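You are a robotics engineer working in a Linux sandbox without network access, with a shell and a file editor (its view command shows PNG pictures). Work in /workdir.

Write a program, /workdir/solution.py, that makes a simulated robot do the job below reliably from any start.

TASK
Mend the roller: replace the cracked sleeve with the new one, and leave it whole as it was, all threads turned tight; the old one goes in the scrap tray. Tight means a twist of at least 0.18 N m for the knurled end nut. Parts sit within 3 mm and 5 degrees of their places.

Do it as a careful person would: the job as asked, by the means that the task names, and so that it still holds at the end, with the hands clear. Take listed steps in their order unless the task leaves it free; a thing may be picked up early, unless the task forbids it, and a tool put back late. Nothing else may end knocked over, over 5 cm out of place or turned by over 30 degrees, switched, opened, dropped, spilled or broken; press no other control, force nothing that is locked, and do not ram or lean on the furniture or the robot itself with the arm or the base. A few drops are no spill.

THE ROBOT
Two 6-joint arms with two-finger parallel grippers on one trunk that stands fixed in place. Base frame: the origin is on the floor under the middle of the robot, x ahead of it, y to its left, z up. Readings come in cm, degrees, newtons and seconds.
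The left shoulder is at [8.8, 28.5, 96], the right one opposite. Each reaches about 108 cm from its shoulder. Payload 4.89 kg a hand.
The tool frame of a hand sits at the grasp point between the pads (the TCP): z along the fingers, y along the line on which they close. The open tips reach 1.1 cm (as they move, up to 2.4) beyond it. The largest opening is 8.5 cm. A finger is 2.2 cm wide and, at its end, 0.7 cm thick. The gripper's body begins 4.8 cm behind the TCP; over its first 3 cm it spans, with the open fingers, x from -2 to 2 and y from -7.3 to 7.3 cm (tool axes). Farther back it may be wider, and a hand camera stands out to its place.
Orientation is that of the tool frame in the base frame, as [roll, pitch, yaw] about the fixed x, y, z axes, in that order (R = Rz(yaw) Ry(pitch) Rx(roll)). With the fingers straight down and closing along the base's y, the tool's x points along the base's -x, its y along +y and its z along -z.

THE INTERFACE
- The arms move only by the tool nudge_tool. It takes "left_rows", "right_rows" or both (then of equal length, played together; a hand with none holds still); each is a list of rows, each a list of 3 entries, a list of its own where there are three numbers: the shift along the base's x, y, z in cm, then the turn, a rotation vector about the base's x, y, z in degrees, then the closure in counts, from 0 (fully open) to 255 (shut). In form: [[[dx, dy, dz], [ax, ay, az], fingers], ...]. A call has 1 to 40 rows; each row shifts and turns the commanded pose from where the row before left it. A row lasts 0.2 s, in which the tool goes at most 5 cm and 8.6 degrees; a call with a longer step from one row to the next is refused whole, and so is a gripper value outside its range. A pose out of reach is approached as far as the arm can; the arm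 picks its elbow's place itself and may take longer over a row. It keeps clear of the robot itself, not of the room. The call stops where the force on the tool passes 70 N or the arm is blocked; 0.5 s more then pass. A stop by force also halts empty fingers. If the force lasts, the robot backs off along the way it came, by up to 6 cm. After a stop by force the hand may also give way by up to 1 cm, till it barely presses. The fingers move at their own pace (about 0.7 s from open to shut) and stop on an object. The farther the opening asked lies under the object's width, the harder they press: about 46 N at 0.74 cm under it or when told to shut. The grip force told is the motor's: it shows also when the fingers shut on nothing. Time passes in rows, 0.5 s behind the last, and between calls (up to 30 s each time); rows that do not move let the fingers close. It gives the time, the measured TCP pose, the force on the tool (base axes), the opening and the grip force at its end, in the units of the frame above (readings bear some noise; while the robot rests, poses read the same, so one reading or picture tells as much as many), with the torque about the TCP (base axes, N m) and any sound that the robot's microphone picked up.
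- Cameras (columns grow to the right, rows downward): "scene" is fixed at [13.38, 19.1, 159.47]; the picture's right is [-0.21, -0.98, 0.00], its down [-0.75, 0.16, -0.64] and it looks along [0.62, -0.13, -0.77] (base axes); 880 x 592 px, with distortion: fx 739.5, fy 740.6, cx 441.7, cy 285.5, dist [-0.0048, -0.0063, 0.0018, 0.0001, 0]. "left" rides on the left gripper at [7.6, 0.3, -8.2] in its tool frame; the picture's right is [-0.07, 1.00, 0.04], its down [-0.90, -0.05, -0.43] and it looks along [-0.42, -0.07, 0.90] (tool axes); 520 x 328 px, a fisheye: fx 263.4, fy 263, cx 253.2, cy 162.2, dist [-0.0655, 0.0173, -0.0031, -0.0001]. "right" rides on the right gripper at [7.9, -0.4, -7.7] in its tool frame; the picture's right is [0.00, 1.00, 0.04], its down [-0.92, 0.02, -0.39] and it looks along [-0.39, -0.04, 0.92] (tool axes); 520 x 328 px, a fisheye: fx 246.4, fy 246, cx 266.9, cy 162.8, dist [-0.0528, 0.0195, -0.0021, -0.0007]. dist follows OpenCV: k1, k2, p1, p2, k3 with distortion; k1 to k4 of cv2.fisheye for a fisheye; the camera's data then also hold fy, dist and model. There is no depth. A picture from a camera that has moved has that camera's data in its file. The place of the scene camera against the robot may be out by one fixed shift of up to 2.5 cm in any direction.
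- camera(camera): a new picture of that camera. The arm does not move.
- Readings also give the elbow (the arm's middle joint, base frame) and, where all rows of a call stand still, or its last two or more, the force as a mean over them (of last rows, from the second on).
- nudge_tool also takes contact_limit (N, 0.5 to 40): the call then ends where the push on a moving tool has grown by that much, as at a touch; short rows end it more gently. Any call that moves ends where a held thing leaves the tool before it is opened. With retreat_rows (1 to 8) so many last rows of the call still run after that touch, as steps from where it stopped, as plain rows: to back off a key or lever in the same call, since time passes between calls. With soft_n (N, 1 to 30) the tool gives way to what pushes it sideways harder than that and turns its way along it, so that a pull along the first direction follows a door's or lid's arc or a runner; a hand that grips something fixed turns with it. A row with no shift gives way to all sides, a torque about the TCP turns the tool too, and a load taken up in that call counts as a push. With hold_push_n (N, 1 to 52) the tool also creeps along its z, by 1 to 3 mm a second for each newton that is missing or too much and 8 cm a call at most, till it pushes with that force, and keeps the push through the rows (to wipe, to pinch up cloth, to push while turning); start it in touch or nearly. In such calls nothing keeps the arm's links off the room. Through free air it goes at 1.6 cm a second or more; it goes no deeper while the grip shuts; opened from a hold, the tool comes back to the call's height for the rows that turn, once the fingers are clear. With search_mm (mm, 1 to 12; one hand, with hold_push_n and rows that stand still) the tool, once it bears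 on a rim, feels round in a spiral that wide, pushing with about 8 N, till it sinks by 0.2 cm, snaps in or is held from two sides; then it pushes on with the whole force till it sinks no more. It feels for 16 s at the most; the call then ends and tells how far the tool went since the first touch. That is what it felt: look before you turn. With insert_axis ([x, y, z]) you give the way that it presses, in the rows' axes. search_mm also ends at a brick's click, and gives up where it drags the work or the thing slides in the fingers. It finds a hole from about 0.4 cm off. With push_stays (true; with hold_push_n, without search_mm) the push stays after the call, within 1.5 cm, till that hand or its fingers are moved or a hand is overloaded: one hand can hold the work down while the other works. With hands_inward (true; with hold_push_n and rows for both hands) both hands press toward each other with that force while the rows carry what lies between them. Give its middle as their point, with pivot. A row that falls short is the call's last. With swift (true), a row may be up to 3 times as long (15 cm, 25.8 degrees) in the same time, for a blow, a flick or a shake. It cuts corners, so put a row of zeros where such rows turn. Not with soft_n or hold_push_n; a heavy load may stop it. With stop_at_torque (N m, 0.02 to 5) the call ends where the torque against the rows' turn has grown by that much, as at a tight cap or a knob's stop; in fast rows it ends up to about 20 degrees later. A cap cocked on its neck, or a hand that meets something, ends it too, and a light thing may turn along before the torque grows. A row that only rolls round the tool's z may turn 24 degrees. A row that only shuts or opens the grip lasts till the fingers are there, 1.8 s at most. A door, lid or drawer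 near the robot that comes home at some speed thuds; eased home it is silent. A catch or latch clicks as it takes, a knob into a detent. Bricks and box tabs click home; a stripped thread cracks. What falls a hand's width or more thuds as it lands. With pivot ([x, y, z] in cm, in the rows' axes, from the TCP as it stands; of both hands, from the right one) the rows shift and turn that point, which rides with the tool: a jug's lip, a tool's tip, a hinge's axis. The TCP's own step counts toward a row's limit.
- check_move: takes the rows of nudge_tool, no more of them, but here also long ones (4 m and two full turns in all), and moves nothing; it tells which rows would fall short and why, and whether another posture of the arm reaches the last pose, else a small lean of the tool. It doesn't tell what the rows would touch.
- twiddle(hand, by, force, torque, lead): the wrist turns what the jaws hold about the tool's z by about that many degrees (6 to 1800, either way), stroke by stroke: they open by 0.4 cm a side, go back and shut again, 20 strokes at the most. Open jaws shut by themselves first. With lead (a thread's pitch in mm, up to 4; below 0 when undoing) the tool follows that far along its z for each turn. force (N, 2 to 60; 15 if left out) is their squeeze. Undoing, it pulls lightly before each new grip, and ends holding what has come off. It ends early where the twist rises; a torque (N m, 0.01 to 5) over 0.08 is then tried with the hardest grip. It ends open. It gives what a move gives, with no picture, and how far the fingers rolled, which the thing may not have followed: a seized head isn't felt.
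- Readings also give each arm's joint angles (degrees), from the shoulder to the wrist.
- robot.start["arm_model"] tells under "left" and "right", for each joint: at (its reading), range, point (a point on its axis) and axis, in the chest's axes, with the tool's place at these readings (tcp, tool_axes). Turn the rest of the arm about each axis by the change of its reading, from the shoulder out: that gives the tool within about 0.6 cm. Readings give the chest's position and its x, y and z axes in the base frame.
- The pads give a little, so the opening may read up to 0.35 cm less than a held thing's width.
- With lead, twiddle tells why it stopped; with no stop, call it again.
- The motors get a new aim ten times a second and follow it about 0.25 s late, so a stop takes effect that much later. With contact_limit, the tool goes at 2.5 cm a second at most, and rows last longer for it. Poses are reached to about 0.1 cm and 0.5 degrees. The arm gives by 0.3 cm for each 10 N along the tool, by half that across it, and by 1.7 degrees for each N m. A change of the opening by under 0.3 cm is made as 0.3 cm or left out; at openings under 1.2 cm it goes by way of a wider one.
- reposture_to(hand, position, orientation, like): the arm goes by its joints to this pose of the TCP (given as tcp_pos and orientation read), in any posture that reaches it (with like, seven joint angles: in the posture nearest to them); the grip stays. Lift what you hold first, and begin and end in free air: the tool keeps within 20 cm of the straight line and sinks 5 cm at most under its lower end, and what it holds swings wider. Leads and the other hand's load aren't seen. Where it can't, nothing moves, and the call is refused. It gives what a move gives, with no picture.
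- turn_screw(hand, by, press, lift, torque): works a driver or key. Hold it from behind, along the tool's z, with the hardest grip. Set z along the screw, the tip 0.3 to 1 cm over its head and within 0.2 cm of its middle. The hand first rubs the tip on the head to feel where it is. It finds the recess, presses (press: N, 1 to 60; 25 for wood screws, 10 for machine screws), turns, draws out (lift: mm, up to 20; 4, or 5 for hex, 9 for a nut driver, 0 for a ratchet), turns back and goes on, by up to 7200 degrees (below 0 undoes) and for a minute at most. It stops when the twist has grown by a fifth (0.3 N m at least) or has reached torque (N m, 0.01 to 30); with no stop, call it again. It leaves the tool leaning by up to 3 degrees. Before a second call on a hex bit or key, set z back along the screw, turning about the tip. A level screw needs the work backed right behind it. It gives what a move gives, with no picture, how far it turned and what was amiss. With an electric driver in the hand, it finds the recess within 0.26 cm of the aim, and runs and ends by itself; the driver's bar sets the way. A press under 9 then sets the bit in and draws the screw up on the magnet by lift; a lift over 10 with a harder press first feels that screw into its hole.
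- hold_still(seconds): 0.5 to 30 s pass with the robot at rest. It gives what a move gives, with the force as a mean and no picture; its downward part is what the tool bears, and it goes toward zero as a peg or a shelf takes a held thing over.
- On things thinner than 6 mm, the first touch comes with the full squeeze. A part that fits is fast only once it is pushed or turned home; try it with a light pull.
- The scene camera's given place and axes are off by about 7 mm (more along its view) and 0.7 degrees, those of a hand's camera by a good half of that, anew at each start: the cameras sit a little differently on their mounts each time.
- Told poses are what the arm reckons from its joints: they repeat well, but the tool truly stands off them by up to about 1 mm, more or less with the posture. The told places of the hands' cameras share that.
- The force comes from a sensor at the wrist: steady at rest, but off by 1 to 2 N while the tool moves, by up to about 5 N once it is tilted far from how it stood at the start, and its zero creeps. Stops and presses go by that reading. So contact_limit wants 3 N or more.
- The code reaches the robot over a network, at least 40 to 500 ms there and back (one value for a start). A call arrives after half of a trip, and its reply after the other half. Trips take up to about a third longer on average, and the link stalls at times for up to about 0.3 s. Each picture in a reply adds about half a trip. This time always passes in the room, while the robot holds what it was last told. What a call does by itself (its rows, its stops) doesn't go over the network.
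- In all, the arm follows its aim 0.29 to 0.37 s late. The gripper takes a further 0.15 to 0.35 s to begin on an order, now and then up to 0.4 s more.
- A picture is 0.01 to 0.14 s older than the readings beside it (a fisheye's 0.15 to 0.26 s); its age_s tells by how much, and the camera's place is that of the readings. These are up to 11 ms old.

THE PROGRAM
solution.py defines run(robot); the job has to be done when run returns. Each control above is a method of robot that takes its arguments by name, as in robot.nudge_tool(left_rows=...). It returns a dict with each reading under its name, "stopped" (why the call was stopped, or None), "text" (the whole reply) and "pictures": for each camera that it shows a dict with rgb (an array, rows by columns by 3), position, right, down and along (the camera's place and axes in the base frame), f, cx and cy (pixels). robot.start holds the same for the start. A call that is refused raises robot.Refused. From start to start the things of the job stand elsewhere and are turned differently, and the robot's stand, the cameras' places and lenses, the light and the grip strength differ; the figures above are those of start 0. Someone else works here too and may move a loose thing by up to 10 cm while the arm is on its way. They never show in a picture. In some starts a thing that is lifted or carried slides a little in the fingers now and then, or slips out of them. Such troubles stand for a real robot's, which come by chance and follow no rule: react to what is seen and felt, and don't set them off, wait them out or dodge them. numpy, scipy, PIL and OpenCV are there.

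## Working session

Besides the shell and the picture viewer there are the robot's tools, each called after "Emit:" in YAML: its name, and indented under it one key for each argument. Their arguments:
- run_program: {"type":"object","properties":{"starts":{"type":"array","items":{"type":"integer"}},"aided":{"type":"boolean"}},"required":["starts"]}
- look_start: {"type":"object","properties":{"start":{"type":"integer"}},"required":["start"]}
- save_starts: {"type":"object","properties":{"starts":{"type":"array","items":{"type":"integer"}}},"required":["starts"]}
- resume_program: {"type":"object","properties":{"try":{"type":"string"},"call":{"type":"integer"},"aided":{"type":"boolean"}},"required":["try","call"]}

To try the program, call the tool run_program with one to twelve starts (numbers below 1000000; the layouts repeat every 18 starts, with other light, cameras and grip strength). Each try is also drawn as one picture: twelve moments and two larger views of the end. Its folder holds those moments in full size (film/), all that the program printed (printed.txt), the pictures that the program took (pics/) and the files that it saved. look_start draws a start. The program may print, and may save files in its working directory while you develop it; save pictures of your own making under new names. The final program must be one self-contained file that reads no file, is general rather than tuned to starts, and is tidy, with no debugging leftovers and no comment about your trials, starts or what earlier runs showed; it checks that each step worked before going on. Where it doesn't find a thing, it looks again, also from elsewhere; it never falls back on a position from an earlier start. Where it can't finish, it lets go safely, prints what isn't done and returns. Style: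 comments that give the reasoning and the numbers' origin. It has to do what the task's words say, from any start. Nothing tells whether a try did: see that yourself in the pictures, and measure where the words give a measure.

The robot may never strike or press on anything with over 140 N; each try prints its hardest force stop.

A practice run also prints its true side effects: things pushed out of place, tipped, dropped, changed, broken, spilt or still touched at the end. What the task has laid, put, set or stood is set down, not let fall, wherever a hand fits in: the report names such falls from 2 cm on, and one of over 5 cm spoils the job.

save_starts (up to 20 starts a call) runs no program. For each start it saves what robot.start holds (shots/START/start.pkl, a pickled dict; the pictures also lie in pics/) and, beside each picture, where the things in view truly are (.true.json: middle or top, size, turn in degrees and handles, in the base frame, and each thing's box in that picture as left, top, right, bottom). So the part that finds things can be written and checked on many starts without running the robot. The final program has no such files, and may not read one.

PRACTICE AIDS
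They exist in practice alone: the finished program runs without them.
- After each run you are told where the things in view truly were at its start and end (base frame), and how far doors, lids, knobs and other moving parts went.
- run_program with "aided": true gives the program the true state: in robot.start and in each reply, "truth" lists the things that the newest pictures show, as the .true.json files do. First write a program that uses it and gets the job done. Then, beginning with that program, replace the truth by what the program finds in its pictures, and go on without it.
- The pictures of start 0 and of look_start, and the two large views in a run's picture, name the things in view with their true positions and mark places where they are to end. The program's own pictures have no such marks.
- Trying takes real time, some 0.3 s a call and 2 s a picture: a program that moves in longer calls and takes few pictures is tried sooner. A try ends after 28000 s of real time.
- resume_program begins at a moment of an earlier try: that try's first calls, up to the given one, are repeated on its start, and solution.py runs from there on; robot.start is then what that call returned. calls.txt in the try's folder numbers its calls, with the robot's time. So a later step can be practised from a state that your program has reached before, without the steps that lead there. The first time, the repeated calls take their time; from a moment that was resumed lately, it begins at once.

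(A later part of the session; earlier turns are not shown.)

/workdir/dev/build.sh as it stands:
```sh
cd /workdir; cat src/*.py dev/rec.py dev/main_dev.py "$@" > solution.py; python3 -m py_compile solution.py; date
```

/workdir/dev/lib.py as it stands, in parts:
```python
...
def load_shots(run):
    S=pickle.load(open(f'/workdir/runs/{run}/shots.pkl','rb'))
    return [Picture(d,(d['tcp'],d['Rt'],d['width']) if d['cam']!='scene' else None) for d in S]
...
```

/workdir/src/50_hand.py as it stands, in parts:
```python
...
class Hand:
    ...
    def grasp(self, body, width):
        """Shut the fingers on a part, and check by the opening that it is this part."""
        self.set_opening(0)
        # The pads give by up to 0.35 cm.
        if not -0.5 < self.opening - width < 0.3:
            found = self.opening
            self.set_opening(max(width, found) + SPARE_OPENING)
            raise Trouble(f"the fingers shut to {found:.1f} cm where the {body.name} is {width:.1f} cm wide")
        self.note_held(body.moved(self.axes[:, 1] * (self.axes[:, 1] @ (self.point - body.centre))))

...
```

```bash
cd /workdir; for s in 0 12; do echo == $s; cut -c1-210 runs/006_start$s/dbg.txt; done
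```

```text
== 0
#25 t31 s11 calibrated nut err [ 0.02 -0.02 -0.1 ] tilt 0/0 0.84 [67.32  9.38 72.64] 0.96 [ 0.35  0.39 -0.25] None
#28 t41 s11 calibrated nut err [ 0.02 -0.02 -0.04] tilt 0/0 0.84 [67.32  9.38 72.61] 0.97 [ 0.34  0.42 -0.38] 94.89
#30 t46 s12 roller nut err [ 0.   -0.02 -0.04] tilt 0/0 0.87 [-0.01  0.01] [ 0.01 -0.01] [-0.01  0.   -0.02  0.01  0.   -0.    0.02 -0.01 -0.01 -0.  ]
#37 t60 s13 stroke nut err [ 0.01 -0.06 -0.05] tilt 0/0
#42 t71 s14 stroke nut err [-0.02 -0.04 -0.04] tilt 0/0
#47 t82 s15 stroke nut err [-0.01 -0.05 -0.03] tilt 0/0
#52 t93 s16 stroke nut err [-0.01 -0.04 -0.01] tilt 0/0
#57 t104 s17 stroke nut err [ 0.   -0.05 -0.01] tilt 0/0
#62 t115 s18 stroke nut err [-0.   -0.04  0.  ] tilt 0/0
#67 t126 s19 stroke nut err [-0.    0.03 -0.02] tilt 0/0
#69 t137 s20 held nut err [-0.04 -0.03  0.01] tilt 0/0 0.91 [0.02 0.   0.06] -0.18
#71 t139 s21 held nut err [-0.05 -0.01  0.05] tilt 0/0 0.98 [-0.    0.    0.06] -0.21
#71 t139 s21 roller handle err [ 0.01  0.08 -0.04] tilt 0/0 0.77 [-0.    0.01] [-0.01 -0.02] [ 0.    0.   -0.01  0.02  0.    0.    0.01 -0.01]
#74 t148 s22 held nut err [0.06 0.03 0.  ] tilt 0/0 0.99 [0.03 0.   0.06] -0.09
#74 t148 s22 down nut err [0.09 0.03 0.06] tilt 0/0 0.13
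#77 t151 s23 find_again nut err [ 0.09  0.02 -0.06] tilt 0/0 1.00
#79 t154 s24 roller handle err [ 0.05  0.04 -0.04] tilt 0/0 0.87 [ 0.   -0.01] [0.03 0.04] [-0.01 -0.01  0.02 -0.   -0.   -0.   -0.   -0.  ]
#83 t160 s25 held handle err [ 0.08 -0.06 -0.  ] tilt 0/0 0.65 [-0.02  0.03 -0.04] 0.16
#85 t165 s26 held handle err [ 0.03 -0.07 -0.03] tilt 2/0 0.80 [ 0.04  0.   -0.04] 1.85
#85 t165 s26 roller collar err [ 0.05  0.04 -0.05] tilt 0/0 0.84 [ 0.01 -0.01] [0.03 0.04] [-0.01 -0.    0.02 -0.   -0.01 -0.01]
#88 t172 s27 held handle err [ 0.05 -0.05  0.04] tilt 2/0 0.68 [ 0.    0.   -0.04] 1.71
#88 t172 s27 down handle err [ 0.05 -0.05  0.  ] tilt 0/0 0.01
#91 t175 s28 find_again handle err [ 0.02 -0.04 -0.02] tilt 0/0 0.73
#93 t179 s29 roller collar err [ 0.06  0.04 -0.05] tilt 0/0 0.84 [ 0.01 -0.01] [0.03 0.04] [-0.01 -0.    0.02 -0.01 -0.   -0.01]
#97 t185 s30 held collar err [ 0.09 -0.04 -0.03] tilt 0/0 0.62 [-0.02  0.02 -0.02] -0.22
#99 t190 s31 held collar err [ 0.02 -0.03 -0.05] tilt 0/0 0.89 [-0.02  0.02 -0.03] -0.12
#99 t190 s31 roller flange err [ 0.06 -0.04 -0.02] tilt 0/0 0.78 [ 0.01 -0.  ] [0.02 0.03] [-0.01  0.01  0.02 -0.  ]
Traceback (most recent call last):
  File "solution.py", line 1380, in run
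    try: job.do()
         ~~~~~~^^
  File "solution.py", line 1327, in do
    self.set_down(hand, self.parking_pose(hand, hand.held, upright_lean(hand.held)))
    ~~~~~~~~~~~~~^^^^^^^^^^^^^^^^^^^^^^^^^^^^^^^^^^^^^^^^^^^^^^^^^^^^^^^^^^^^^^^^^^^
  File "solution.py", line 1270, in set_down
    self.travel(hand, shifted(pose, 1.8 * UP))
    ~~~~~~~~~~~^^^^^^^^^^^^^^^^^^^^^^^^^^^^^^^
  File "solution.py", line 1065, in travel
    for pose in self.bench.route(hand, goal, at):
                ~~~~~~~~~~~~~~~~^^^^^^^^^^^^^^^^
  File "solution.py", line 1034, in route
    raise Trouble(f"the {hand.side} arm has no clear path to {goal.point.round(1)}")
<run_path>.Trouble: the left arm has no clear path to [85.9  6.4 77. ]
== 12
#25 t32 s11 calibrated nut err [ 0.04 -0.05  0.01] tilt 0/0 0.83 [ 57.64 -11.75  72.33] 0.95 [-0.21 -0.32 -0.61] None
#28 t42 s11 calibrated nut err [ 0.04 -0.05  0.05] tilt 0/0 0.83 [ 57.64 -11.75  72.36] 0.95 [-0.21 -0.3  -0.64] 94.26
#30 t46 s12 roller nut err [ 0.02 -0.05  0.05] tilt 0/0 0.84 [-0.  0.] [ 0.   -0.02] [-0.    0.02  0.   -0.01 -0.   -0.    0.01  0.   -0.01 -0.  ]
#37 t62 s13 stroke nut err [ 0.   -0.06  0.06] tilt 0/0
#42 t73 s14 stroke nut err [ 0.   -0.06 -0.02] tilt 0/0
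#47 t85 s15 stroke nut err [-0.01 -0.07 -0.01] tilt 0/0
#52 t96 s16 stroke nut err [-0.01 -0.08 -0.  ] tilt 0/0
#57 t107 s17 stroke nut err [ 0.03 -0.08 -0.  ] tilt 0/0
#62 t118 s18 stroke nut err [-0.05 -0.06 -0.  ] tilt 0/0
#67 t129 s19 stroke nut err [ 0.04 -0.07  0.15] tilt 0/0
#69 t141 s20 held nut err [ 0.06 -0.07  0.02] tilt 0/0 0.91 [0.03 0.01 0.06] 0.05
#71 t143 s21 held nut err [ 0.08 -0.06  0.03] tilt 0/0 0.72 [0.04 0.01 0.06] 0.09
#71 t143 s21 roller handle err [ 0.16 -0.05 -0.  ] tilt 0/0 0.81 [0.01 0.01] [-0.    0.01] [ 0.01  0.01 -0.01  0.   -0.    0.    0.   -0.01]
#74 t153 s22 held nut err [ 0.1  -0.05  0.07] tilt 0/0 0.96 [0.02 0.01 0.06] 0.12
#74 t153 s22 down nut err [ 0.12 -0.06  0.14] tilt 0/0 -0.03
#77 t156 s23 find_again nut err [ 0.03 -0.05  0.17] tilt 0/0 1.00
#79 t160 s24 roller handle err [ 0.14 -0.04 -0.  ] tilt 0/0 0.83 [-0.  0.] [-0.  0.] [-0.    0.    0.01  0.01  0.   -0.   -0.   -0.  ]
#83 t165 s25 held handle err [0.07 0.01 0.03] tilt 1/0 0.55 [-0.01 -0.01 -0.03] 0.63
#85 t170 s26 held handle err [ 0.02 -0.02  0.05] tilt 2/0 0.77 [ 0.02 -0.01 -0.03] 1.99
#85 t170 s26 roller collar err [ 0.15 -0.04  0.03] tilt 0/0 0.84 [ 0.01 -0.  ] [-0.    0.01] [ 0.   -0.01  0.01 -0.   -0.    0.01]
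#88 t177 s27 held handle err [ 0.14 -0.04  0.  ] tilt 2/0 0.79 [ 0.03  0.   -0.03] 1.82
#88 t177 s27 down handle err [ 0.16 -0.04 -0.03] tilt 0/0 -0.13
#91 t181 s28 find_again handle err [ 0.03 -0.06  0.21] tilt 0/0 0.83
#93 t184 s29 roller collar err [ 0.19 -0.02  0.03] tilt 0/0 0.80 [0.02 0.01] [-0.02  0.05] [ 0.01  0.    0.01 -0.   -0.    0.01]
#97 t190 s30 held collar err [ 0.05 -0.06 -0.01] tilt 0/0 0.72 [ 0.05 -0.    0.04] 0.02
#99 t195 s31 held collar err [0.15 0.03 0.07] tilt 0/0 1.00 [ 0.01 -0.01  0.  ] -0.48
#99 t195 s31 roller flange err [ 0.07 -0.07  0.08] tilt 0/0 0.82 [ 0. -0.] [0.01 0.02] [-0.01 -0.01  0.01 -0.01]
#102 t203 s32 held collar err [ 0.11 -0.04  0.06] tilt 0/0 0.90 [ 0.03 -0.01  0.02] -0.01
#102 t203 s32 down collar err [ 0.13 -0.02  0.08] tilt 0/0 -0.11
#105 t206 s33 find_again collar err [ 0.02 -0.1   0.19] tilt 0/0 0.73
#107 t209 s34 roller flange err [ 0.1  -0.04  0.08] tilt 0/0 0.83 [0.01 0.  ] [0.   0.04] [-0.01  0.    0.02  0.01]
#111 t215 s35 held flange err [0.08 0.04 0.09] tilt 1/0 0.66 [ 0.02  0.01 -0.02] -1.32
#113 t220 s36 held flange err [0.08 0.03 0.06] tilt 1/0 0.74 [ 0.01 -0.   -0.05] -0.81
#113 t220 s36 roller old sleeve err [ 0.05 -0.02  0.05] tilt 0/0 0.89 [-0.    0.01] [-0.02  0.01] [-0.    0.01]
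#116 t228 s37 held flange err [ 0.22 -0.    0.1 ] tilt 2/0 0.41 [-0.09  0.   -0.01] 1.93
#116 t228 s37 down flange err [ 0.14 -0.02  0.05] tilt 0/0 -0.13
#119 t231 s38 find_again flange err [ 0.1  -0.    0.16] tilt 0/0 0.63
#121 t235 s39 roller old sleeve err [ 0.03 -0.02  0.05] tilt 0/0 0.92 [-0.    0.01] [-0.01 -0.01] [-0.    0.02]
#125 t242 s40 held old sleeve err [ 0.02 -0.07  0.04] tilt 1/0 0.30 [ 0.03  0.   -0.02] 1.09
#127 t250 s41 held old sleeve err [-0.01 -0.08  0.1 ] tilt 2/0 0.57 [ 0.02 -0.04 -0.06] 1.65
#127 t250 s41 roller shaft err [ 0.04 -0.05  2.96] tilt 0/0 0.87 [-0.  0.] [0.01 0.  ] []
#132 t260 s43 held old sleeve err [ 0.05 -0.05  0.11] tilt 1/0 0.28 [-0.01  0.   -0.01] 0.76
#132 t260 s43 down old sleeve err [ 0.05 -0.05  0.09] tilt 0/0 -0.08
#135 t263 s44 find_again old sleeve err [-0.1   0.13  0.17] tilt 0/0 0.78
#137 t268 s45 find_again new sleeve err [ 0.03 -0.1   0.16] tilt 0/0 0.86
#141 t274 s46 held new sleeve err [-0.05 -0.1   0.13] tilt 1/0 0.67 [ 0.05 -0.04  0.01] 0.56
#144 t279 s47 held new sleeve err [-0.04 -0.04  0.06] tilt 0/0 0.41 [0.05 0.   0.03] 0.09
#144 t279 s47 roller shaft err [ 0.04 -0.06  2.96] tilt 0/0 0.89 [-0. -0.] [ 0.01 -0.  ] []
#147 t285 s48 peck new sleeve err [ 0.   -0.04  0.17] tilt 0/0 0 2.31
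#150 t293 s49 seat new sleeve err [ 0.05 -0.09  0.11] tilt 0/1 0.06
#153 t297 s50 roller new sleeve err [ 0.06 -0.04  0.05] tilt 0/0 0.93 [0.01 0.  ] [0.   0.01] [0.01 0.01]
#155 t301 s51 find_again flange err [-3.5  -7.72  0.16] tilt 0/0 0.00
Traceback (most recent call last):
  File "solution.py", line 1380, in run
    try: job.do()
         ~~~~~~^^
  File "solution.py", line 1336, in do
    self.pick_up(hand, body, held, bench.best_pose(hand, held, body.centre, lean, 9, name), GRIPS[name][1] * bench.size)
    ~~~~~~~~~~~~^^^^^^^^^^^^^^^^^^^^^^^^^^^^^^^^^^^^^^^^^^^^^^^^^^^^^^^^^^^^^^^^^^^^^^^^^^^^^^^^^^^^^^^^^^^^^^^^^^^^^^^^
  File "solution.py", line 1294, in pick_up
    raise Trouble(f"the {body.name} is not where it was")
<run_path>.Trouble: the flange is not where it was
```

View /workdir/runs/006_start12/film.png

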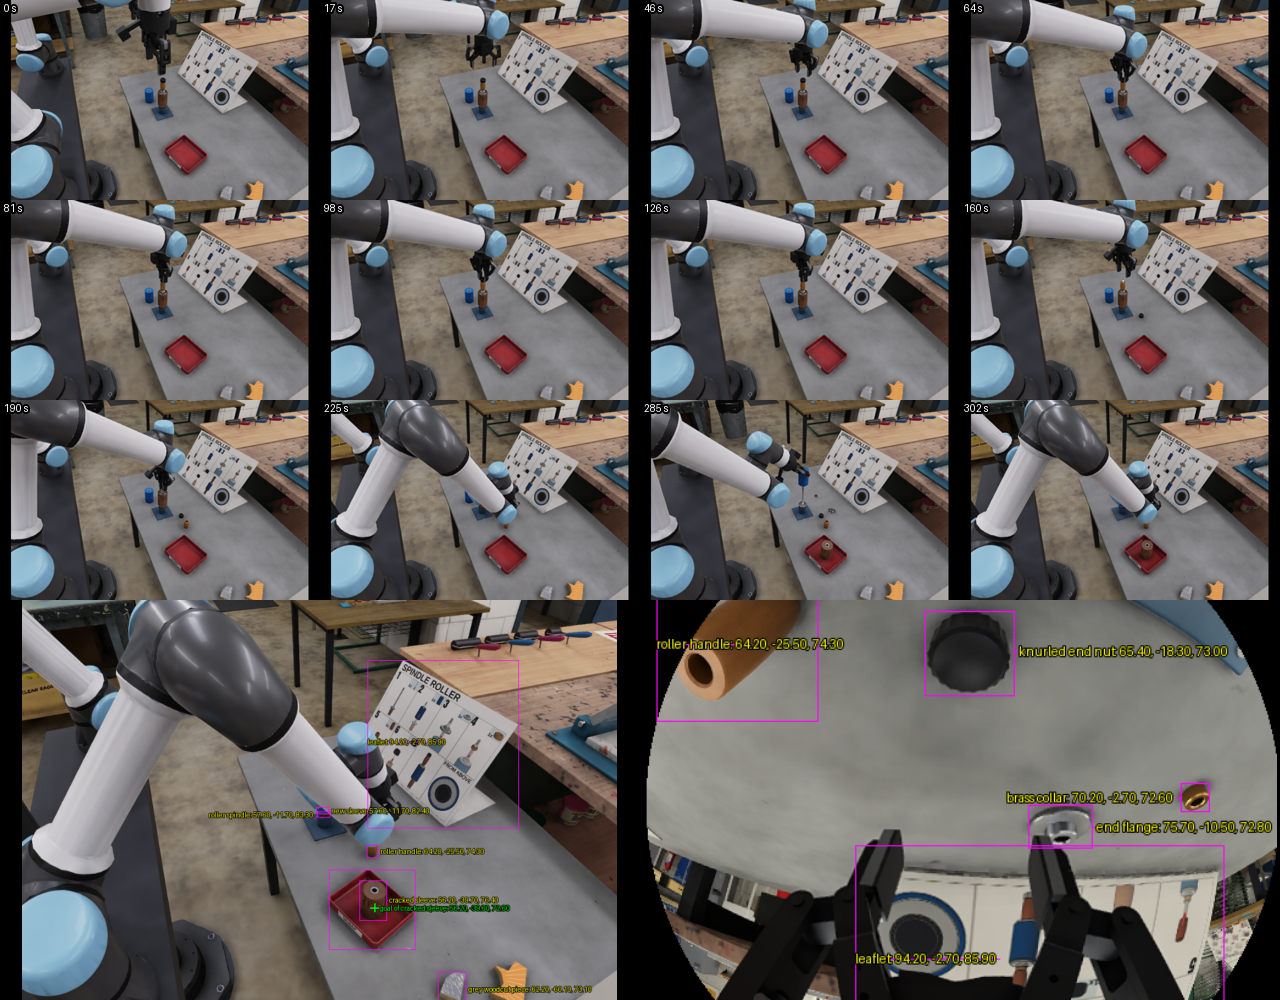

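```bash
cd /workdir && for s in 8 15; do echo == $s; grep -v "^  \|stroke" runs/006_start$s/dbg.txt | cut -c1-130; done; tail -12 runs/006_start15/log.txt | cut -c1-260; sed -n '31,40p;66,70p' runs/006_start15/log.txt | cut -c1-260
```

```text
== 8
#25 t41 s11 calibrated nut err [-0.04 -0.1  -0.1 ] tilt 0/0 0.84 [79.46 14.   72.64] 0.92 [ 0.44 -0.3   0.42] None
#28 t52 s11 calibrated nut err [-0.04 -0.1  -0.04] tilt 0/0 0.85 [79.46 14.   72.68] 0.92 [ 0.44 -0.27  0.36] 93.95
#30 t56 s12 roller nut err [-0.06 -0.12 -0.04] tilt 0/0 0.93 [ 0.   -0.01] [ 0.02 -0.01] [ 0.   -0.01 -0.02  0.    0.   -0.    0.0
#69 t164 s20 held nut err [-0.01 -0.14  0.05] tilt 1/1 0.65 [0.03 0.01 0.08] 0.01
#71 t167 s21 held nut err [ 0.01 -0.13  0.05] tilt 1/1 0.61 [0.01 0.   0.06] 0.06
#71 t167 s21 roller handle err [-0.08 -0.11 -0.01] tilt 0/0 0.80 [-0.   -0.01] [ 0.   -0.03] [ 0.   -0.01  0.    0.02  0.   -0.   
#74 t177 s22 held nut err [-0.03 -0.1   0.05] tilt 0/1 0.86 [-0.01  0.    0.06] 0.06
#74 t177 s22 down nut err [-0.03 -0.11  0.11] tilt 0/1 0.04
#77 t182 s23 find_again nut err [-0.01 -0.01  0.07] tilt 0/0 1.00
#79 t186 s24 roller handle err [-0.03 -0.08 -0.01] tilt 0/0 0.87 [-0.   -0.01] [-0.01  0.01] [-0.01 -0.01  0.01 -0.01 -0.01 -0.   
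#83 t193 s25 held handle err [ 0.   -0.11  0.01] tilt 1/0 0.65 [-0.02  0.02 -0.01] 0.71
#85 t198 s26 held handle err [-0.03 -0.03  0.08] tilt 2/0 0.80 [ 0.05  0.01 -0.04] 2.13
#85 t198 s26 roller collar err [-0.02 -0.12 -0.  ] tilt 0/0 0.88 [ 0.01 -0.  ] [0.01 0.03] [-0.    0.01  0.02 -0.01 -0.01 -0.01]
#88 t206 s27 held handle err [-0.05 -0.03  0.02] tilt 2/0 0.84 [ 0.04  0.01 -0.03] 1.80
#88 t206 s27 down handle err [-0.01 -0.05 -0.01] tilt 0/0 -0.06
#91 t210 s28 find_again handle err [-0.09  0.    0.06] tilt 0/0 0.87
#93 t214 s29 roller collar err [-0.03 -0.09 -0.  ] tilt 0/0 0.87 [0. 0.] [-0.02  0.02] [-0.01  0.01  0.02 -0.   -0.01 -0.01]
#97 t222 s30 held collar err [-0.02 -0.04  0.01] tilt 0/0 0.65 [-0.   -0.   -0.01] -0.09
#99 t227 s31 held collar err [-0.   -0.03  0.1 ] tilt 0/0 0.91 [-0.02  0.01 -0.02] -0.15
#99 t227 s31 roller flange err [-0.01 -0.12 -0.02] tilt 0/0 0.87 [ 0.   -0.01] [0.   0.02] [-0.    0.    0.01 -0.01]
#102 t235 s32 held collar err [ 0.07 -0.04  0.05] tilt 0/0 0.83 [-0.02  0.01 -0.02] -0.08
#102 t235 s32 down collar err [ 0.05 -0.05  0.04] tilt 0/0 -0.06
#105 t239 s33 find_again collar err [ 0.03 -0.04  0.09] tilt 0/0 0.88
#107 t243 s34 roller flange err [-0.   -0.12 -0.02] tilt 0/0 0.86 [ 0. -0.] [0.   0.04] [-0.01  0.    0.02 -0.01]
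#111 t251 s35 held flange err [-0.03 -0.04 -0.01] tilt 1/0 0.78 [ 0.03 -0.   -0.03] -1.03
#113 t257 s36 held flange err [-0.01 -0.08  0.1 ] tilt 1/0 0.79 [-0.01  0.01 -0.05] -0.66
#113 t257 s36 roller old sleeve err [-0.04 -0.11  0.08] tilt 0/0 0.91 [-0. -0.] [0.02 0.01] [-0.  0.]
#116 t265 s37 held flange err [ 0.2  -0.09  0.04] tilt 3/0 0.50 [-0.11  0.01  0.03] 3.19
#116 t265 s37 down flange err [ 0.09 -0.1   0.02] tilt 0/0 -0.06
#119 t270 s38 find_again flange err [-0.06 -0.06  0.08] tilt 0/0 0.76
#121 t275 s39 roller old sleeve err [-0.01 -0.1   0.08] tilt 0/0 0.90 [ 0.01 -0.  ] [-0.    0.03] [ 0.01 -0.  ]
#125 t284 s40 held old sleeve err [-0.03 -0.    0.07] tilt 1/0 0.57 [ 0.03  0.05 -0.02] 1.21
#127 t293 s41 held old sleeve err [-0.06 -0.05  0.07] tilt 1/0 0.52 [ 0.02 -0.03 -0.04] 0.81
#127 t293 s41 roller shaft err [ 0.06 -0.12  2.88] tilt 0/0 0.89 [ 0.   -0.01] [ 0.03 -0.  ] []
Traceback (most recent call last):
<run_path>.Trouble: the left arm has no clear path to [95.8 -6.5 85.8]
== 15
#25 t34 s11 calibrated nut err [ 0.04  0.   -0.05] tilt 0/0 0.82 [63.04 -3.4  72.02] 1.03 [0.25 0.48 0.15] None
#28 t43 s11 calibrated nut err [0.04 0.   0.03] tilt 0/0 0.81 [63.04 -3.4  71.93] 1.03 [ 0.24  0.53 -0.01] 95.71
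#30 t48 s12 roller nut err [0.01 0.04 0.03] tilt 0/0 0.80 [-0.    0.01] [-0.03 -0.01] [-0.    0.01 -0.01 -0.01 -0.    0.    0.02  
#69 t146 s20 held nut err [0.07 0.01 0.11] tilt 1/0 0.69 [0.05 0.01 0.1 ] -0.08
#71 t148 s21 held nut err [ 0.08 -0.02  0.02] tilt 1/0 0.76 [0.06 0.01 0.11] -0.02
#71 t148 s21 roller handle err [0.05 0.02 0.02] tilt 0/0 0.85 [0.   0.01] [-0.01 -0.  ] [ 0.    0.   -0.01  0.01  0.    0.    0.01
#74 t158 s22 held nut err [-0.04 -0.01  0.08] tilt 0/1 0.92 [ 0.01 -0.    0.08] 0.02
#74 t158 s22 down nut err [-0.03 -0.    0.17] tilt 0/1 0.25
#77 t162 s23 find_again nut err [ 0.01  0.02 -0.09] tilt 0/0 1.00
#79 t165 s24 roller handle err [0.04 0.01 0.02] tilt 0/0 0.80 [0. 0.] [-0.01  0.01] [ 0.   -0.    0.01  0.01 -0.    0.   -0.   -0.
#83 t171 s25 held handle err [-0.07 -0.   -0.  ] tilt 2/0 0.63 [ 0.02  0.   -0.07] 2.28
#85 t176 s26 held handle err [ 0.02 -0.03  0.09] tilt 2/0 0.78 [ 0.02 -0.   -0.07] 1.76
#85 t176 s26 roller collar err [ 0.09  0.02 -0.07] tilt 0/0 0.85 [0.01 0.  ] [-0.02  0.05] [ 0.   -0.01  0.02  0.02 -0.   -0.  ]
#88 t183 s27 held handle err [0.04 0.03 0.09] tilt 2/0 0.85 [ 0.02 -0.01 -0.08] 2.05
#88 t183 s27 down handle err [0.06 0.05 0.01] tilt 0/0 0.05
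#91 t187 s28 find_again handle err [ 0.09  0.03 -0.04] tilt 0/0 0.71
#93 t191 s29 roller collar err [ 0.07  0.03 -0.07] tilt 0/0 0.85 [0.01 0.01] [-0.03  0.04] [-0.   -0.    0.01  0.02  0.   -0.  ]
#97 t197 s30 held collar err [-0.03  0.   -0.06] tilt 0/0 0.55 [ 0.02 -0.01 -0.01] 0.21
#99 t202 s31 held collar err [ 0.11 -0.   -0.02] tilt 0/0 1.00 [-0.04 -0.01 -0.06] -0.45
#99 t202 s31 roller flange err [ 0.11  0.02 -0.  ] tilt 0/0 0.82 [0.02 0.  ] [-0.01  0.06] [ 0.   -0.01  0.02  0.  ]
#102 t210 s32 held collar err [ 0.06  0.05 -0.01] tilt 0/0 0.90 [-0.03  0.01 -0.05] -0.21
#102 t210 s32 down collar err [ 0.02  0.04 -0.07] tilt 0/0 0.03
#105 t213 s33 find_again collar err [ 0.08  0.06 -0.1 ] tilt 0/0 0.86
#107 t216 s34 roller flange err [ 0.08  0.01 -0.  ] tilt 0/0 0.83 [ 0.01 -0.  ] [-0.    0.03] [-0.   -0.    0.02  0.01]
#111 t223 s35 held flange err [-0.02  0.08  0.06] tilt 0/0 0.68 [-0.02  0.01 -0.06] -0.48
#113 t229 s36 held flange err [0.07 0.05 0.07] tilt 1/0 0.87 [-0.04 -0.   -0.09] -0.78
#113 t229 s36 roller old sleeve err [ 0.04  0.01 -0.01] tilt 0/0 0.96 [0. 0.] [-0.02  0.  ] [0.01 0.  ]
#116 t236 s37 held flange err [0.01 0.02 0.05] tilt 1/0 0.91 [-0.03 -0.02 -0.09] -1.24
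#116 t236 s37 down flange err [ 0.02  0.04 -0.05] tilt 0/0 0.04
#119 t241 s38 find_again flange err [ 0.24  0.01 -0.09] tilt 0/0 0.68
#121 t245 s39 roller old sleeve err [ 0.06  0.01 -0.01] tilt 0/0 0.89 [0.01 0.  ] [-0.01  0.01] [0.01 0.  ]
Traceback (most recent call last):
<run_path>.Trouble: the fingers shut to 4.6 cm where the old sleeve is 5.2 cm wide
116 236.5 camera right shot 37
117 239.4 nudge r 1 [0 0 0]  [76.51, -18.52, 75.25] [-179.8, 25.0, -171.9] F [-0.6, -0.6, -0.5] T [0.08, -0.14, 0.04] w 6.36 0.2 
118 240.7 nudge r 2 [0.   0.   2.03]  [76.48, -18.49, 77.24] [-179.8, 24.9, -171.9] F [-0.5, -0.4, -1.1] T [0.05, -0.15, 0.01] w 6.36 0.0 
119 240.7 camera right shot 38
120 244.7 nudge r 12 [-14.01  14.79  23.02]  [62.4, -3.65, 100.35] [179.8, 45.0, -157.6] F [0.0, -1.3, -1.0] T [0.18, -0.14, 0.11] w 7.96 0.1 
121 244.7 camera right shot 39
122 248.0 nudge r 9 [  0.03   0.01 -12.94]  [62.44, -3.67, 87.4] [179.7, 45.0, -157.6] F [-0.5, -1.1, -1.4] T [0.17, -0.21, 0.08] w 7.96 0.1 
123 249.8 nudge r 5 [ 0.   0.  -1.5] {'contact_limit': 4.0} [62.41, -3.68, 85.87] [179.7, 45.0, -157.6] F [-0.1, -1.4, -1.1] T [0.19, -0.15, 0.13] w 7.96 0.1 
124 252.4 nudge r 1 [0 0 0]  [62.4, -3.7, 85.91] [179.5, 45.1, -157.7] F [-1.2, -0.8, 1.4] T [0.25, -0.12, 0.14] w 4.64 81.8 
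125 254.0 nudge r 1 [0 0 0]  [62.41, -3.72, 85.86] [179.5, 45.1, -157.7] F [-0.4, -1.4, -1.0] T [0.19, -0.17, 0.09] w 6.95 0.1 
126 254.0 camera scene shot 40
127 254.0 camera right shot 41
31 49.5 nudge r 2 [-0.02  0.03 -2.21]  [63.07, -3.32, 98.01] [-179.9, 0.2, 37.9] F [-0.3, -0.2, -0.1] T [0.03, -0.06, 0.0] w 5.47 0.1 
32 51.4 nudge r 5 [ 0.   0.  -1.5] {'contact_limit': 4.0} [63.11, -3.34, 96.57] [-179.9, 0.2, 37.9] F [0.1, -0.3, -0.3] T [0.05, 0.0, 0.01] w 5.47 0.1 
33 53.2 nudge r 1 [0 0 0]  [63.11, -3.34, 96.58] [180.0, 0.2, 37.9] F [-0.1, -0.2, 0.2] T [0.05, -0.01, 0.01] w 2.69 86.6 
34 57.1 nudge r 15 [0.   0.   0.11] {'swift': True} [63.05, -3.38, 96.68] [180.0, 0.1, 7.9] F [0.1, -0.6, -0.1] T [0.11, -0.02, -0.02] w 2.69 86.7 
35 58.6 nudge r 1 [0 0 0]  [63.05, -3.38, 96.68] [180.0, 0.1, 7.9] F [-0.1, -0.4, -0.2] T [0.06, -0.01, 0.0] w 3.72 0.1 
36 62.5 nudge r 15 [0. 0. 0.] {'swift': True} [63.05, -3.4, 96.72] [-179.8, 0.1, 37.8] F [0.0, -0.3, 0.0] T [0.04, 0.0, 0.0] w 3.72 0.0 
37 62.5 camera right shot 13
38 64.7 nudge r 1 [0 0 0]  [63.05, -3.39, 96.7] [-179.9, 0.1, 37.9] F [-0.2, -0.2, -0.2] T [0.03, -0.04, 0.01] w 2.69 86.9 
39 68.6 nudge r 15 [0.   0.   0.11] {'swift': True} [63.05, -3.35, 96.83] [-180.0, 0.1, 8.1] F [-0.2, -0.7, 0.0] T [0.09, -0.01, -0.02] w 2.69 86.3 
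40 70.1 nudge r 1 [0 0 0]  [63.05, -3.35, 96.83] [-180.0, 0.1, 8.1] F [0.2, -0.5, -0.4] T [0.07, 0.02, 0.0] w 3.72 0.1 
66 133.7 nudge r 15 [0. 0. 0.] {'swift': True} [63.05, -3.36, 97.63] [-179.8, 0.2, 38.1] F [0.0, -0.3, -0.4] T [0.04, 0.0, 0.01] w 3.72 0.1 
67 133.7 camera right shot 19
68 145.6 twidd r 0 0.0 {'by': -720, 'force': 30, 'lead': -1.25} [63.04, -3.37, 98.25] [179.9, 0.0, -12.1] F [-0.1, 0.0, -0.8] T [0.01, -0.03, -0.01] w 2.69 86.8 it has come off its thread and is still held
69 145.6 camera right shot 20
70 147.9 nudge r 4 [0.   0.   1.86] {'contact_limit': 12} [63.04, -3.39, 100.07] [179.9, 0.0, -12.1] F [0.0, -0.1, -0.5] T [0.01, -0.02, -0.02] w 2.69 87.5 
```

```bash
cd /workdir/dev && cat mont.py && cat > t6.py <<'E'
from lib import *
P=load_shots('006_start12')
for i in range(36,len(P)):
    d=P[i].data; print(i,d['call'],d['clock'],d['tag'],'end flange' in d['fresh'],d['truth']['end flange']['centre'],d['truth']['end flange']['yaw'])
E
python3 t6.py; python3 mont.py ../runs/006_start12 20 21 25 26 30 31 35 36 37 40 41 47 48 49
```

```text
import sys,pickle,cv2,numpy as np
# usage: mont.py run idx... ; hand pictures are turned upright
def mont(ims,cols=3,out='/workdir/pics/z.png'):
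    h=max(i.shape[0] for i in ims); w=max(i.shape[1] for i in ims)
    rows=(len(ims)+cols-1)//cols
    W=np.zeros((h*rows,w*min(cols,len(ims)),3),np.uint8)
    for k,i in enumerate(ims): W[k//cols*h:k//cols*h+i.shape[0],k%cols*w:k%cols*w+i.shape[1]]=i
    cv2.imwrite(out,W[...,::-1])
if __name__=='__main__':
    S=pickle.load(open(sys.argv[1]+'/shots.pkl','rb'))
    idx=[int(a) for a in sys.argv[2:]] or range(len(S))
    ims=[]
    for i in idx:
        im=np.ascontiguousarray(S[i]['rgb'])
        if S[i]['cam']=='scene': im=cv2.resize(im,(488,328),interpolation=cv2.INTER_AREA)
        im=im.copy(); cv2.putText(im,f"{i} {S[i]['cam']} {S[i]['tag']}",(5,15),0,.5,(0,255,0),1); ims.append(im)
    mont(ims)
36 113 220.5 roller old sleeve True [57.6, -11.8, 96.4] -88.0
37 116 228.1 down flange True [72.6, -17.1, 72.8] -96.0
38 119 231.4 find_again flange True [72.6, -17.1, 72.8] -96.0
39 121 235.0 roller old sleeve True [72.6, -17.1, 72.8] -96.0
40 125 242.0 held old sleeve True [72.6, -17.1, 72.8] -96.0
41 127 250.3 roller shaft True [72.6, -17.1, 72.8] -96.0
42 129 254.9  True [72.6, -17.1, 72.8] -96.0
43 132 259.5 down old sleeve True [72.6, -17.1, 72.8] -96.0
44 135 263.0 find_again old sleeve True [72.6, -17.1, 72.8] -96.0
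45 137 267.8 find_again new sleeve True [72.6, -17.1, 72.8] -96.0
46 141 274.4 held new sleeve True [72.6, -17.1, 72.8] -96.0
47 144 279.4 roller shaft True [72.6, -17.1, 72.8] -96.0
48 147 284.9 peck new sleeve True [72.6, -17.1, 72.8] -96.0
49 150 292.7 seat new sleeve True [72.6, -17.1, 72.8] -96.0
50 153 297.2 roller new sleeve True [72.6, -17.1, 72.8] -96.0
51 155 300.8 find_again flange True [75.7, -10.5, 72.8] -93.0
52 156 300.8  True [75.7, -10.5, 72.8] -93.0
53 157 300.8  True [75.7, -10.5, 72.8] -93.0
```

View /workdir/pics/z.png

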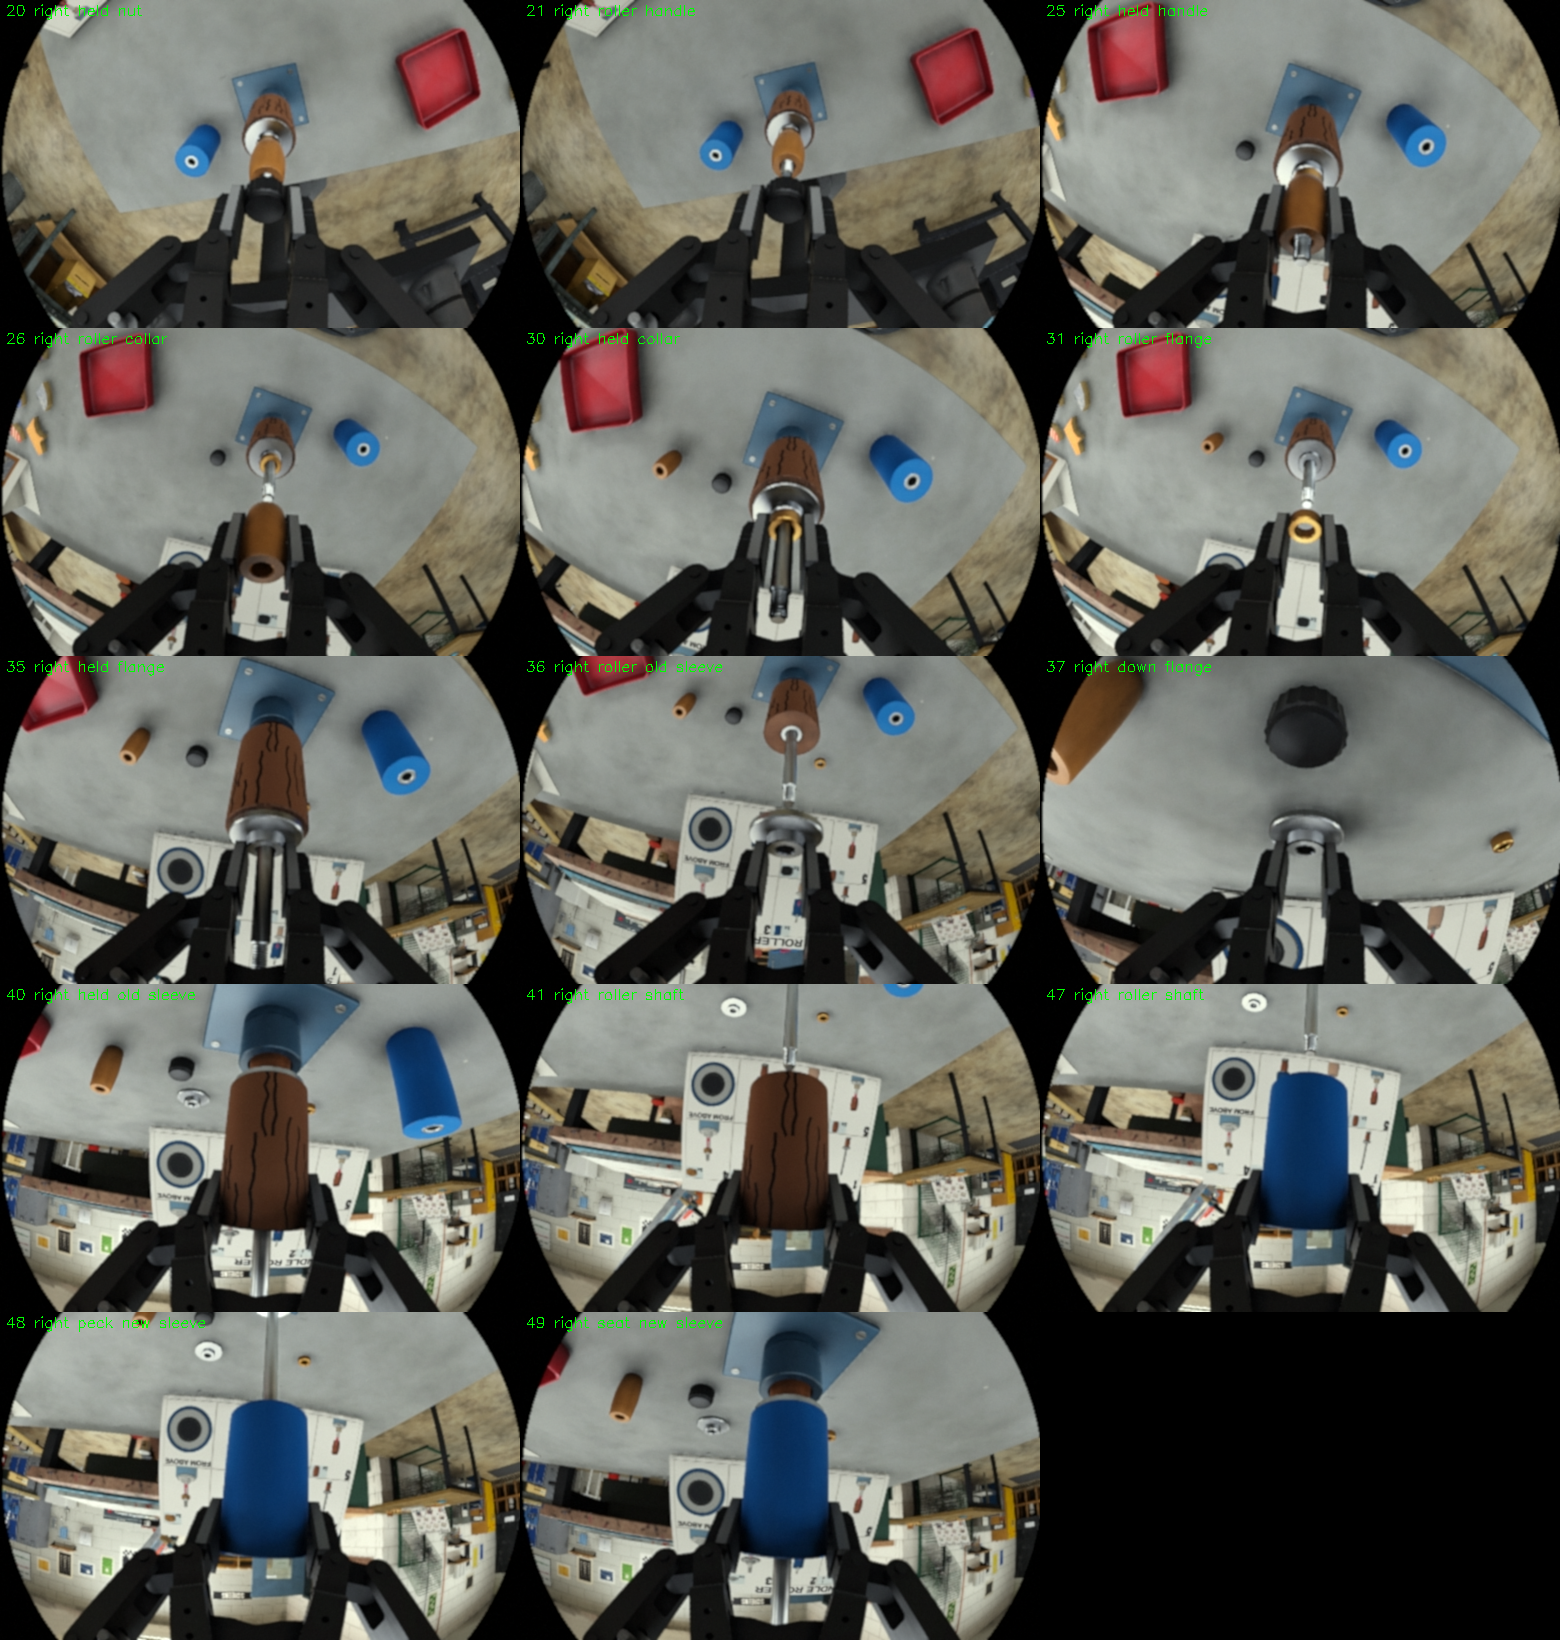

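```bash
cd /workdir && for s in 0 8 12 15; do grep -E "nudge . 1 \[0 0 0\]" runs/006_start$s/log.txt | awk '{print $(NF-1), $NF}' | awk '$2>10' | uniq | tail -7 | tr '\n' ';'; echo; done; grep twidd runs/006_start8/log.txt | cut -c1-250; sed -i 's/if not -0.5 < self.opening - width < 0.3:/if not -0.4 - 0.06 * width < self.opening - width < 0.3:/' src/50_hand.py && bash dev/build.sh
```

```text
2.44 46.2;2.48 45.8;2.52 45.7;2.48 46.0;2.44 45.7;2.44 46.1;1.92 45.9;
2.37 74.7;2.4 75.2;2.4 74.7;2.28 74.8;1.8 74.8;1.95 74.2;4.23 70.8;
2.48 56.1;2.48 55.2;2.35 55.4;1.85 55.7;2.05 55.7;4.35 53.0;4.55 54.4;
2.6 86.5;2.64 86.3;2.69 86.9;2.48 86.7;1.96 86.7;2.16 86.7;4.64 81.8;
68 163.7 twidd l 0 0.0 {'by': -720, 'force': 30, 'lead': -1.25} [79.46, 14.01, 96.68] [179.8, 0.0, -46.1] F [0.1, -0.5, 0.0] T [0.08, 0.01, 0.0] w 2.37 74.8 it has come off its thread and is still held
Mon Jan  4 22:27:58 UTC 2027
```

Emit:
run_program:
  starts: [2,9,15,29]
  aided: true

```text
start 2: the program ran to its end; ended at 200 s after 101 calls; force stops 0; side effects: rl collar is still touched; picture: runs/007_start2/film.png
truly, at the start (base frame, cm): new sleeve middle [44.7, 7.4, 77.3], turned -90.0 degrees; end flange middle [64.8, 3.8, 88.4], turned -5.0 degrees; brass collar middle [64.8, 3.8, 89.5], turned -5.0 degrees; roller handle middle [64.8, 3.8, 92.2], turned -5.0 degrees; knurled end nut middle [64.8, 3.8, 95.2], turned -5.0 degrees; cracked sleeve middle [64.8, 3.8, 83.8], turned -5.0 degrees; scrap top [95.6, -2.7, 73.8], turned 13.0 degrees; leaflet middle [66.9, 38.4, 87.1], turned -11.0 degrees
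truly, at the end (base frame, cm): new sleeve middle [44.7, 7.4, 77.3], turned -90.0 degrees; end flange middle [64.8, 3.7, 88.4], turned -1.0 degrees; brass collar middle [64.8, 3.8, 98.1], turned -2.0 degrees; roller handle middle [53.4, 18.8, 75.6], turned 13.0 degrees; knurled end nut middle [55.8, 11.6, 74.2], turned -38.0 degrees; cracked sleeve middle [64.8, 3.8, 83.8], turned -1.0 degrees; scrap top [95.6, -2.7, 73.8], turned 13.0 degrees; roller spindle middle [64.8, 3.8, 84.8], turned -1.0 degrees; leaflet middle [66.9, 38.4, 87.1], turned -11.0 degrees; scrap tray middle [95.6, -2.7, 75.0], turned 13.0 degrees
FAILED Trouble('the right arm has no clear path to [79.9  4.4 77.8]')

start 9: the program ran to its end; ended at 429 s after 217 calls; force stops 0; side effects: rl nut on the floor; picture: runs/007_start9/film.png
truly, at the start (base frame, cm): new sleeve middle [48.5, 19.7, 77.0], turned 17.0 degrees; end flange middle [64.7, 4.0, 88.1], turned -38.0 degrees; brass collar middle [64.7, 4.0, 89.2], turned -38.0 degrees; roller handle middle [64.7, 4.0, 91.9], turned -38.0 degrees; knurled end nut middle [64.7, 4.0, 94.9], turned -38.0 degrees; cracked sleeve middle [64.7, 4.0, 83.5], turned -38.0 degrees; scrap top [83.4, -17.1, 73.4], turned -26.0 degrees
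truly, at the end (base frame, cm): new sleeve middle [64.7, 4.0, 83.5], turned 0.0 degrees; end flange middle [64.7, 4.0, 88.1], turned -36.0 degrees; brass collar middle [64.7, 4.0, 89.2], turned -36.0 degrees; roller handle middle [64.7, 4.0, 91.9], turned -35.0 degrees; knurled end nut middle [103.0, 9.4, 1.6], turned -11.0 degrees; cracked sleeve middle [83.7, -17.6, 77.4], turned -55.0 degrees; scrap top [83.4, -17.1, 73.4], turned -26.0 degrees; roller spindle middle [64.7, 4.0, 84.5], turned -39.0 degrees; leaflet middle [94.8, 21.4, 85.3], turned -17.0 degrees
FAILED Trouble('the nut left the fingers')

start 15: the program ran to its end; ended at 525 s after 248 calls; force stops 0; side effects: none; picture: runs/007_start15/film.png
truly, at the start (base frame, cm): new sleeve middle [58.3, 20.7, 76.1], turned 32.0 degrees; end flange middle [63.0, -3.4, 87.7], turned -90.0 degrees; brass collar middle [63.0, -3.4, 88.9], turned -90.0 degrees; roller handle middle [63.0, -3.4, 91.6], turned -90.0 degrees; knurled end nut middle [63.0, -3.4, 94.8], turned -90.0 degrees; cracked sleeve middle [63.0, -3.4, 82.9], turned -90.0 degrees; scrap top [58.4, -34.2, 72.4], turned -93.0 degrees; roller spindle middle [63.0, -3.4, 83.9], turned -90.0 degrees; scrap tray middle [58.4, -34.2, 73.5], turned -93.0 degrees
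truly, at the end (base frame, cm): new sleeve middle [63.1, -3.3, 82.9], turned 15.0 degrees; end flange middle [63.0, -3.4, 87.7], turned -86.0 degrees; brass collar middle [63.1, -3.3, 88.9], turned -85.0 degrees; roller handle middle [63.1, -3.4, 91.6], turned -86.0 degrees; knurled end nut middle [63.1, -3.4, 94.8], turned 13.0 degrees; cracked sleeve middle [58.4, -35.0, 76.5], turned -131.0 degrees; scrap top [58.4, -34.2, 72.4], turned -93.0 degrees

start 29: the program ran to its end; ended at 202 s after 101 calls; force stops 0; side effects: rl collar is still touched; picture: runs/007_start29/film.png
truly, at the start (base frame, cm): new sleeve middle [69.2, 21.2, 77.7], turned -163.0 degrees; end flange middle [71.6, 2.5, 89.1], turned -50.0 degrees; brass collar middle [71.6, 2.5, 90.2], turned -50.0 degrees; roller handle middle [71.6, 2.5, 92.9], turned -50.0 degrees; knurled end nut middle [71.6, 2.5, 96.0], turned -50.0 degrees; cracked sleeve middle [71.6, 2.5, 84.4], turned -50.0 degrees; scrap top [86.7, -21.8, 74.1], turned -59.0 degrees
truly, at the end (base frame, cm): new sleeve middle [69.2, 21.2, 77.7], turned -163.0 degrees; end flange middle [71.6, 2.5, 89.1], turned -47.0 degrees; brass collar middle [71.5, 2.4, 99.0], turned -47.0 degrees; roller handle middle [73.4, 13.9, 75.9], turned -53.0 degrees; knurled end nut middle [79.2, 9.1, 74.5], turned -88.0 degrees; cracked sleeve middle [71.6, 2.5, 84.4], turned -47.0 degrees; scrap top [86.7, -21.8, 74.1], turned -59.0 degrees; roller spindle middle [71.6, 2.5, 85.4], turned -47.0 degrees; leaflet middle [103.1, 11.7, 87.4], turned -46.0 degrees; scrap tray middle [86.7, -21.8, 75.3], turned -59.0 degrees
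FAILED Trouble('the left arm has no clear path to [86.6  5.5 78. ]')
```

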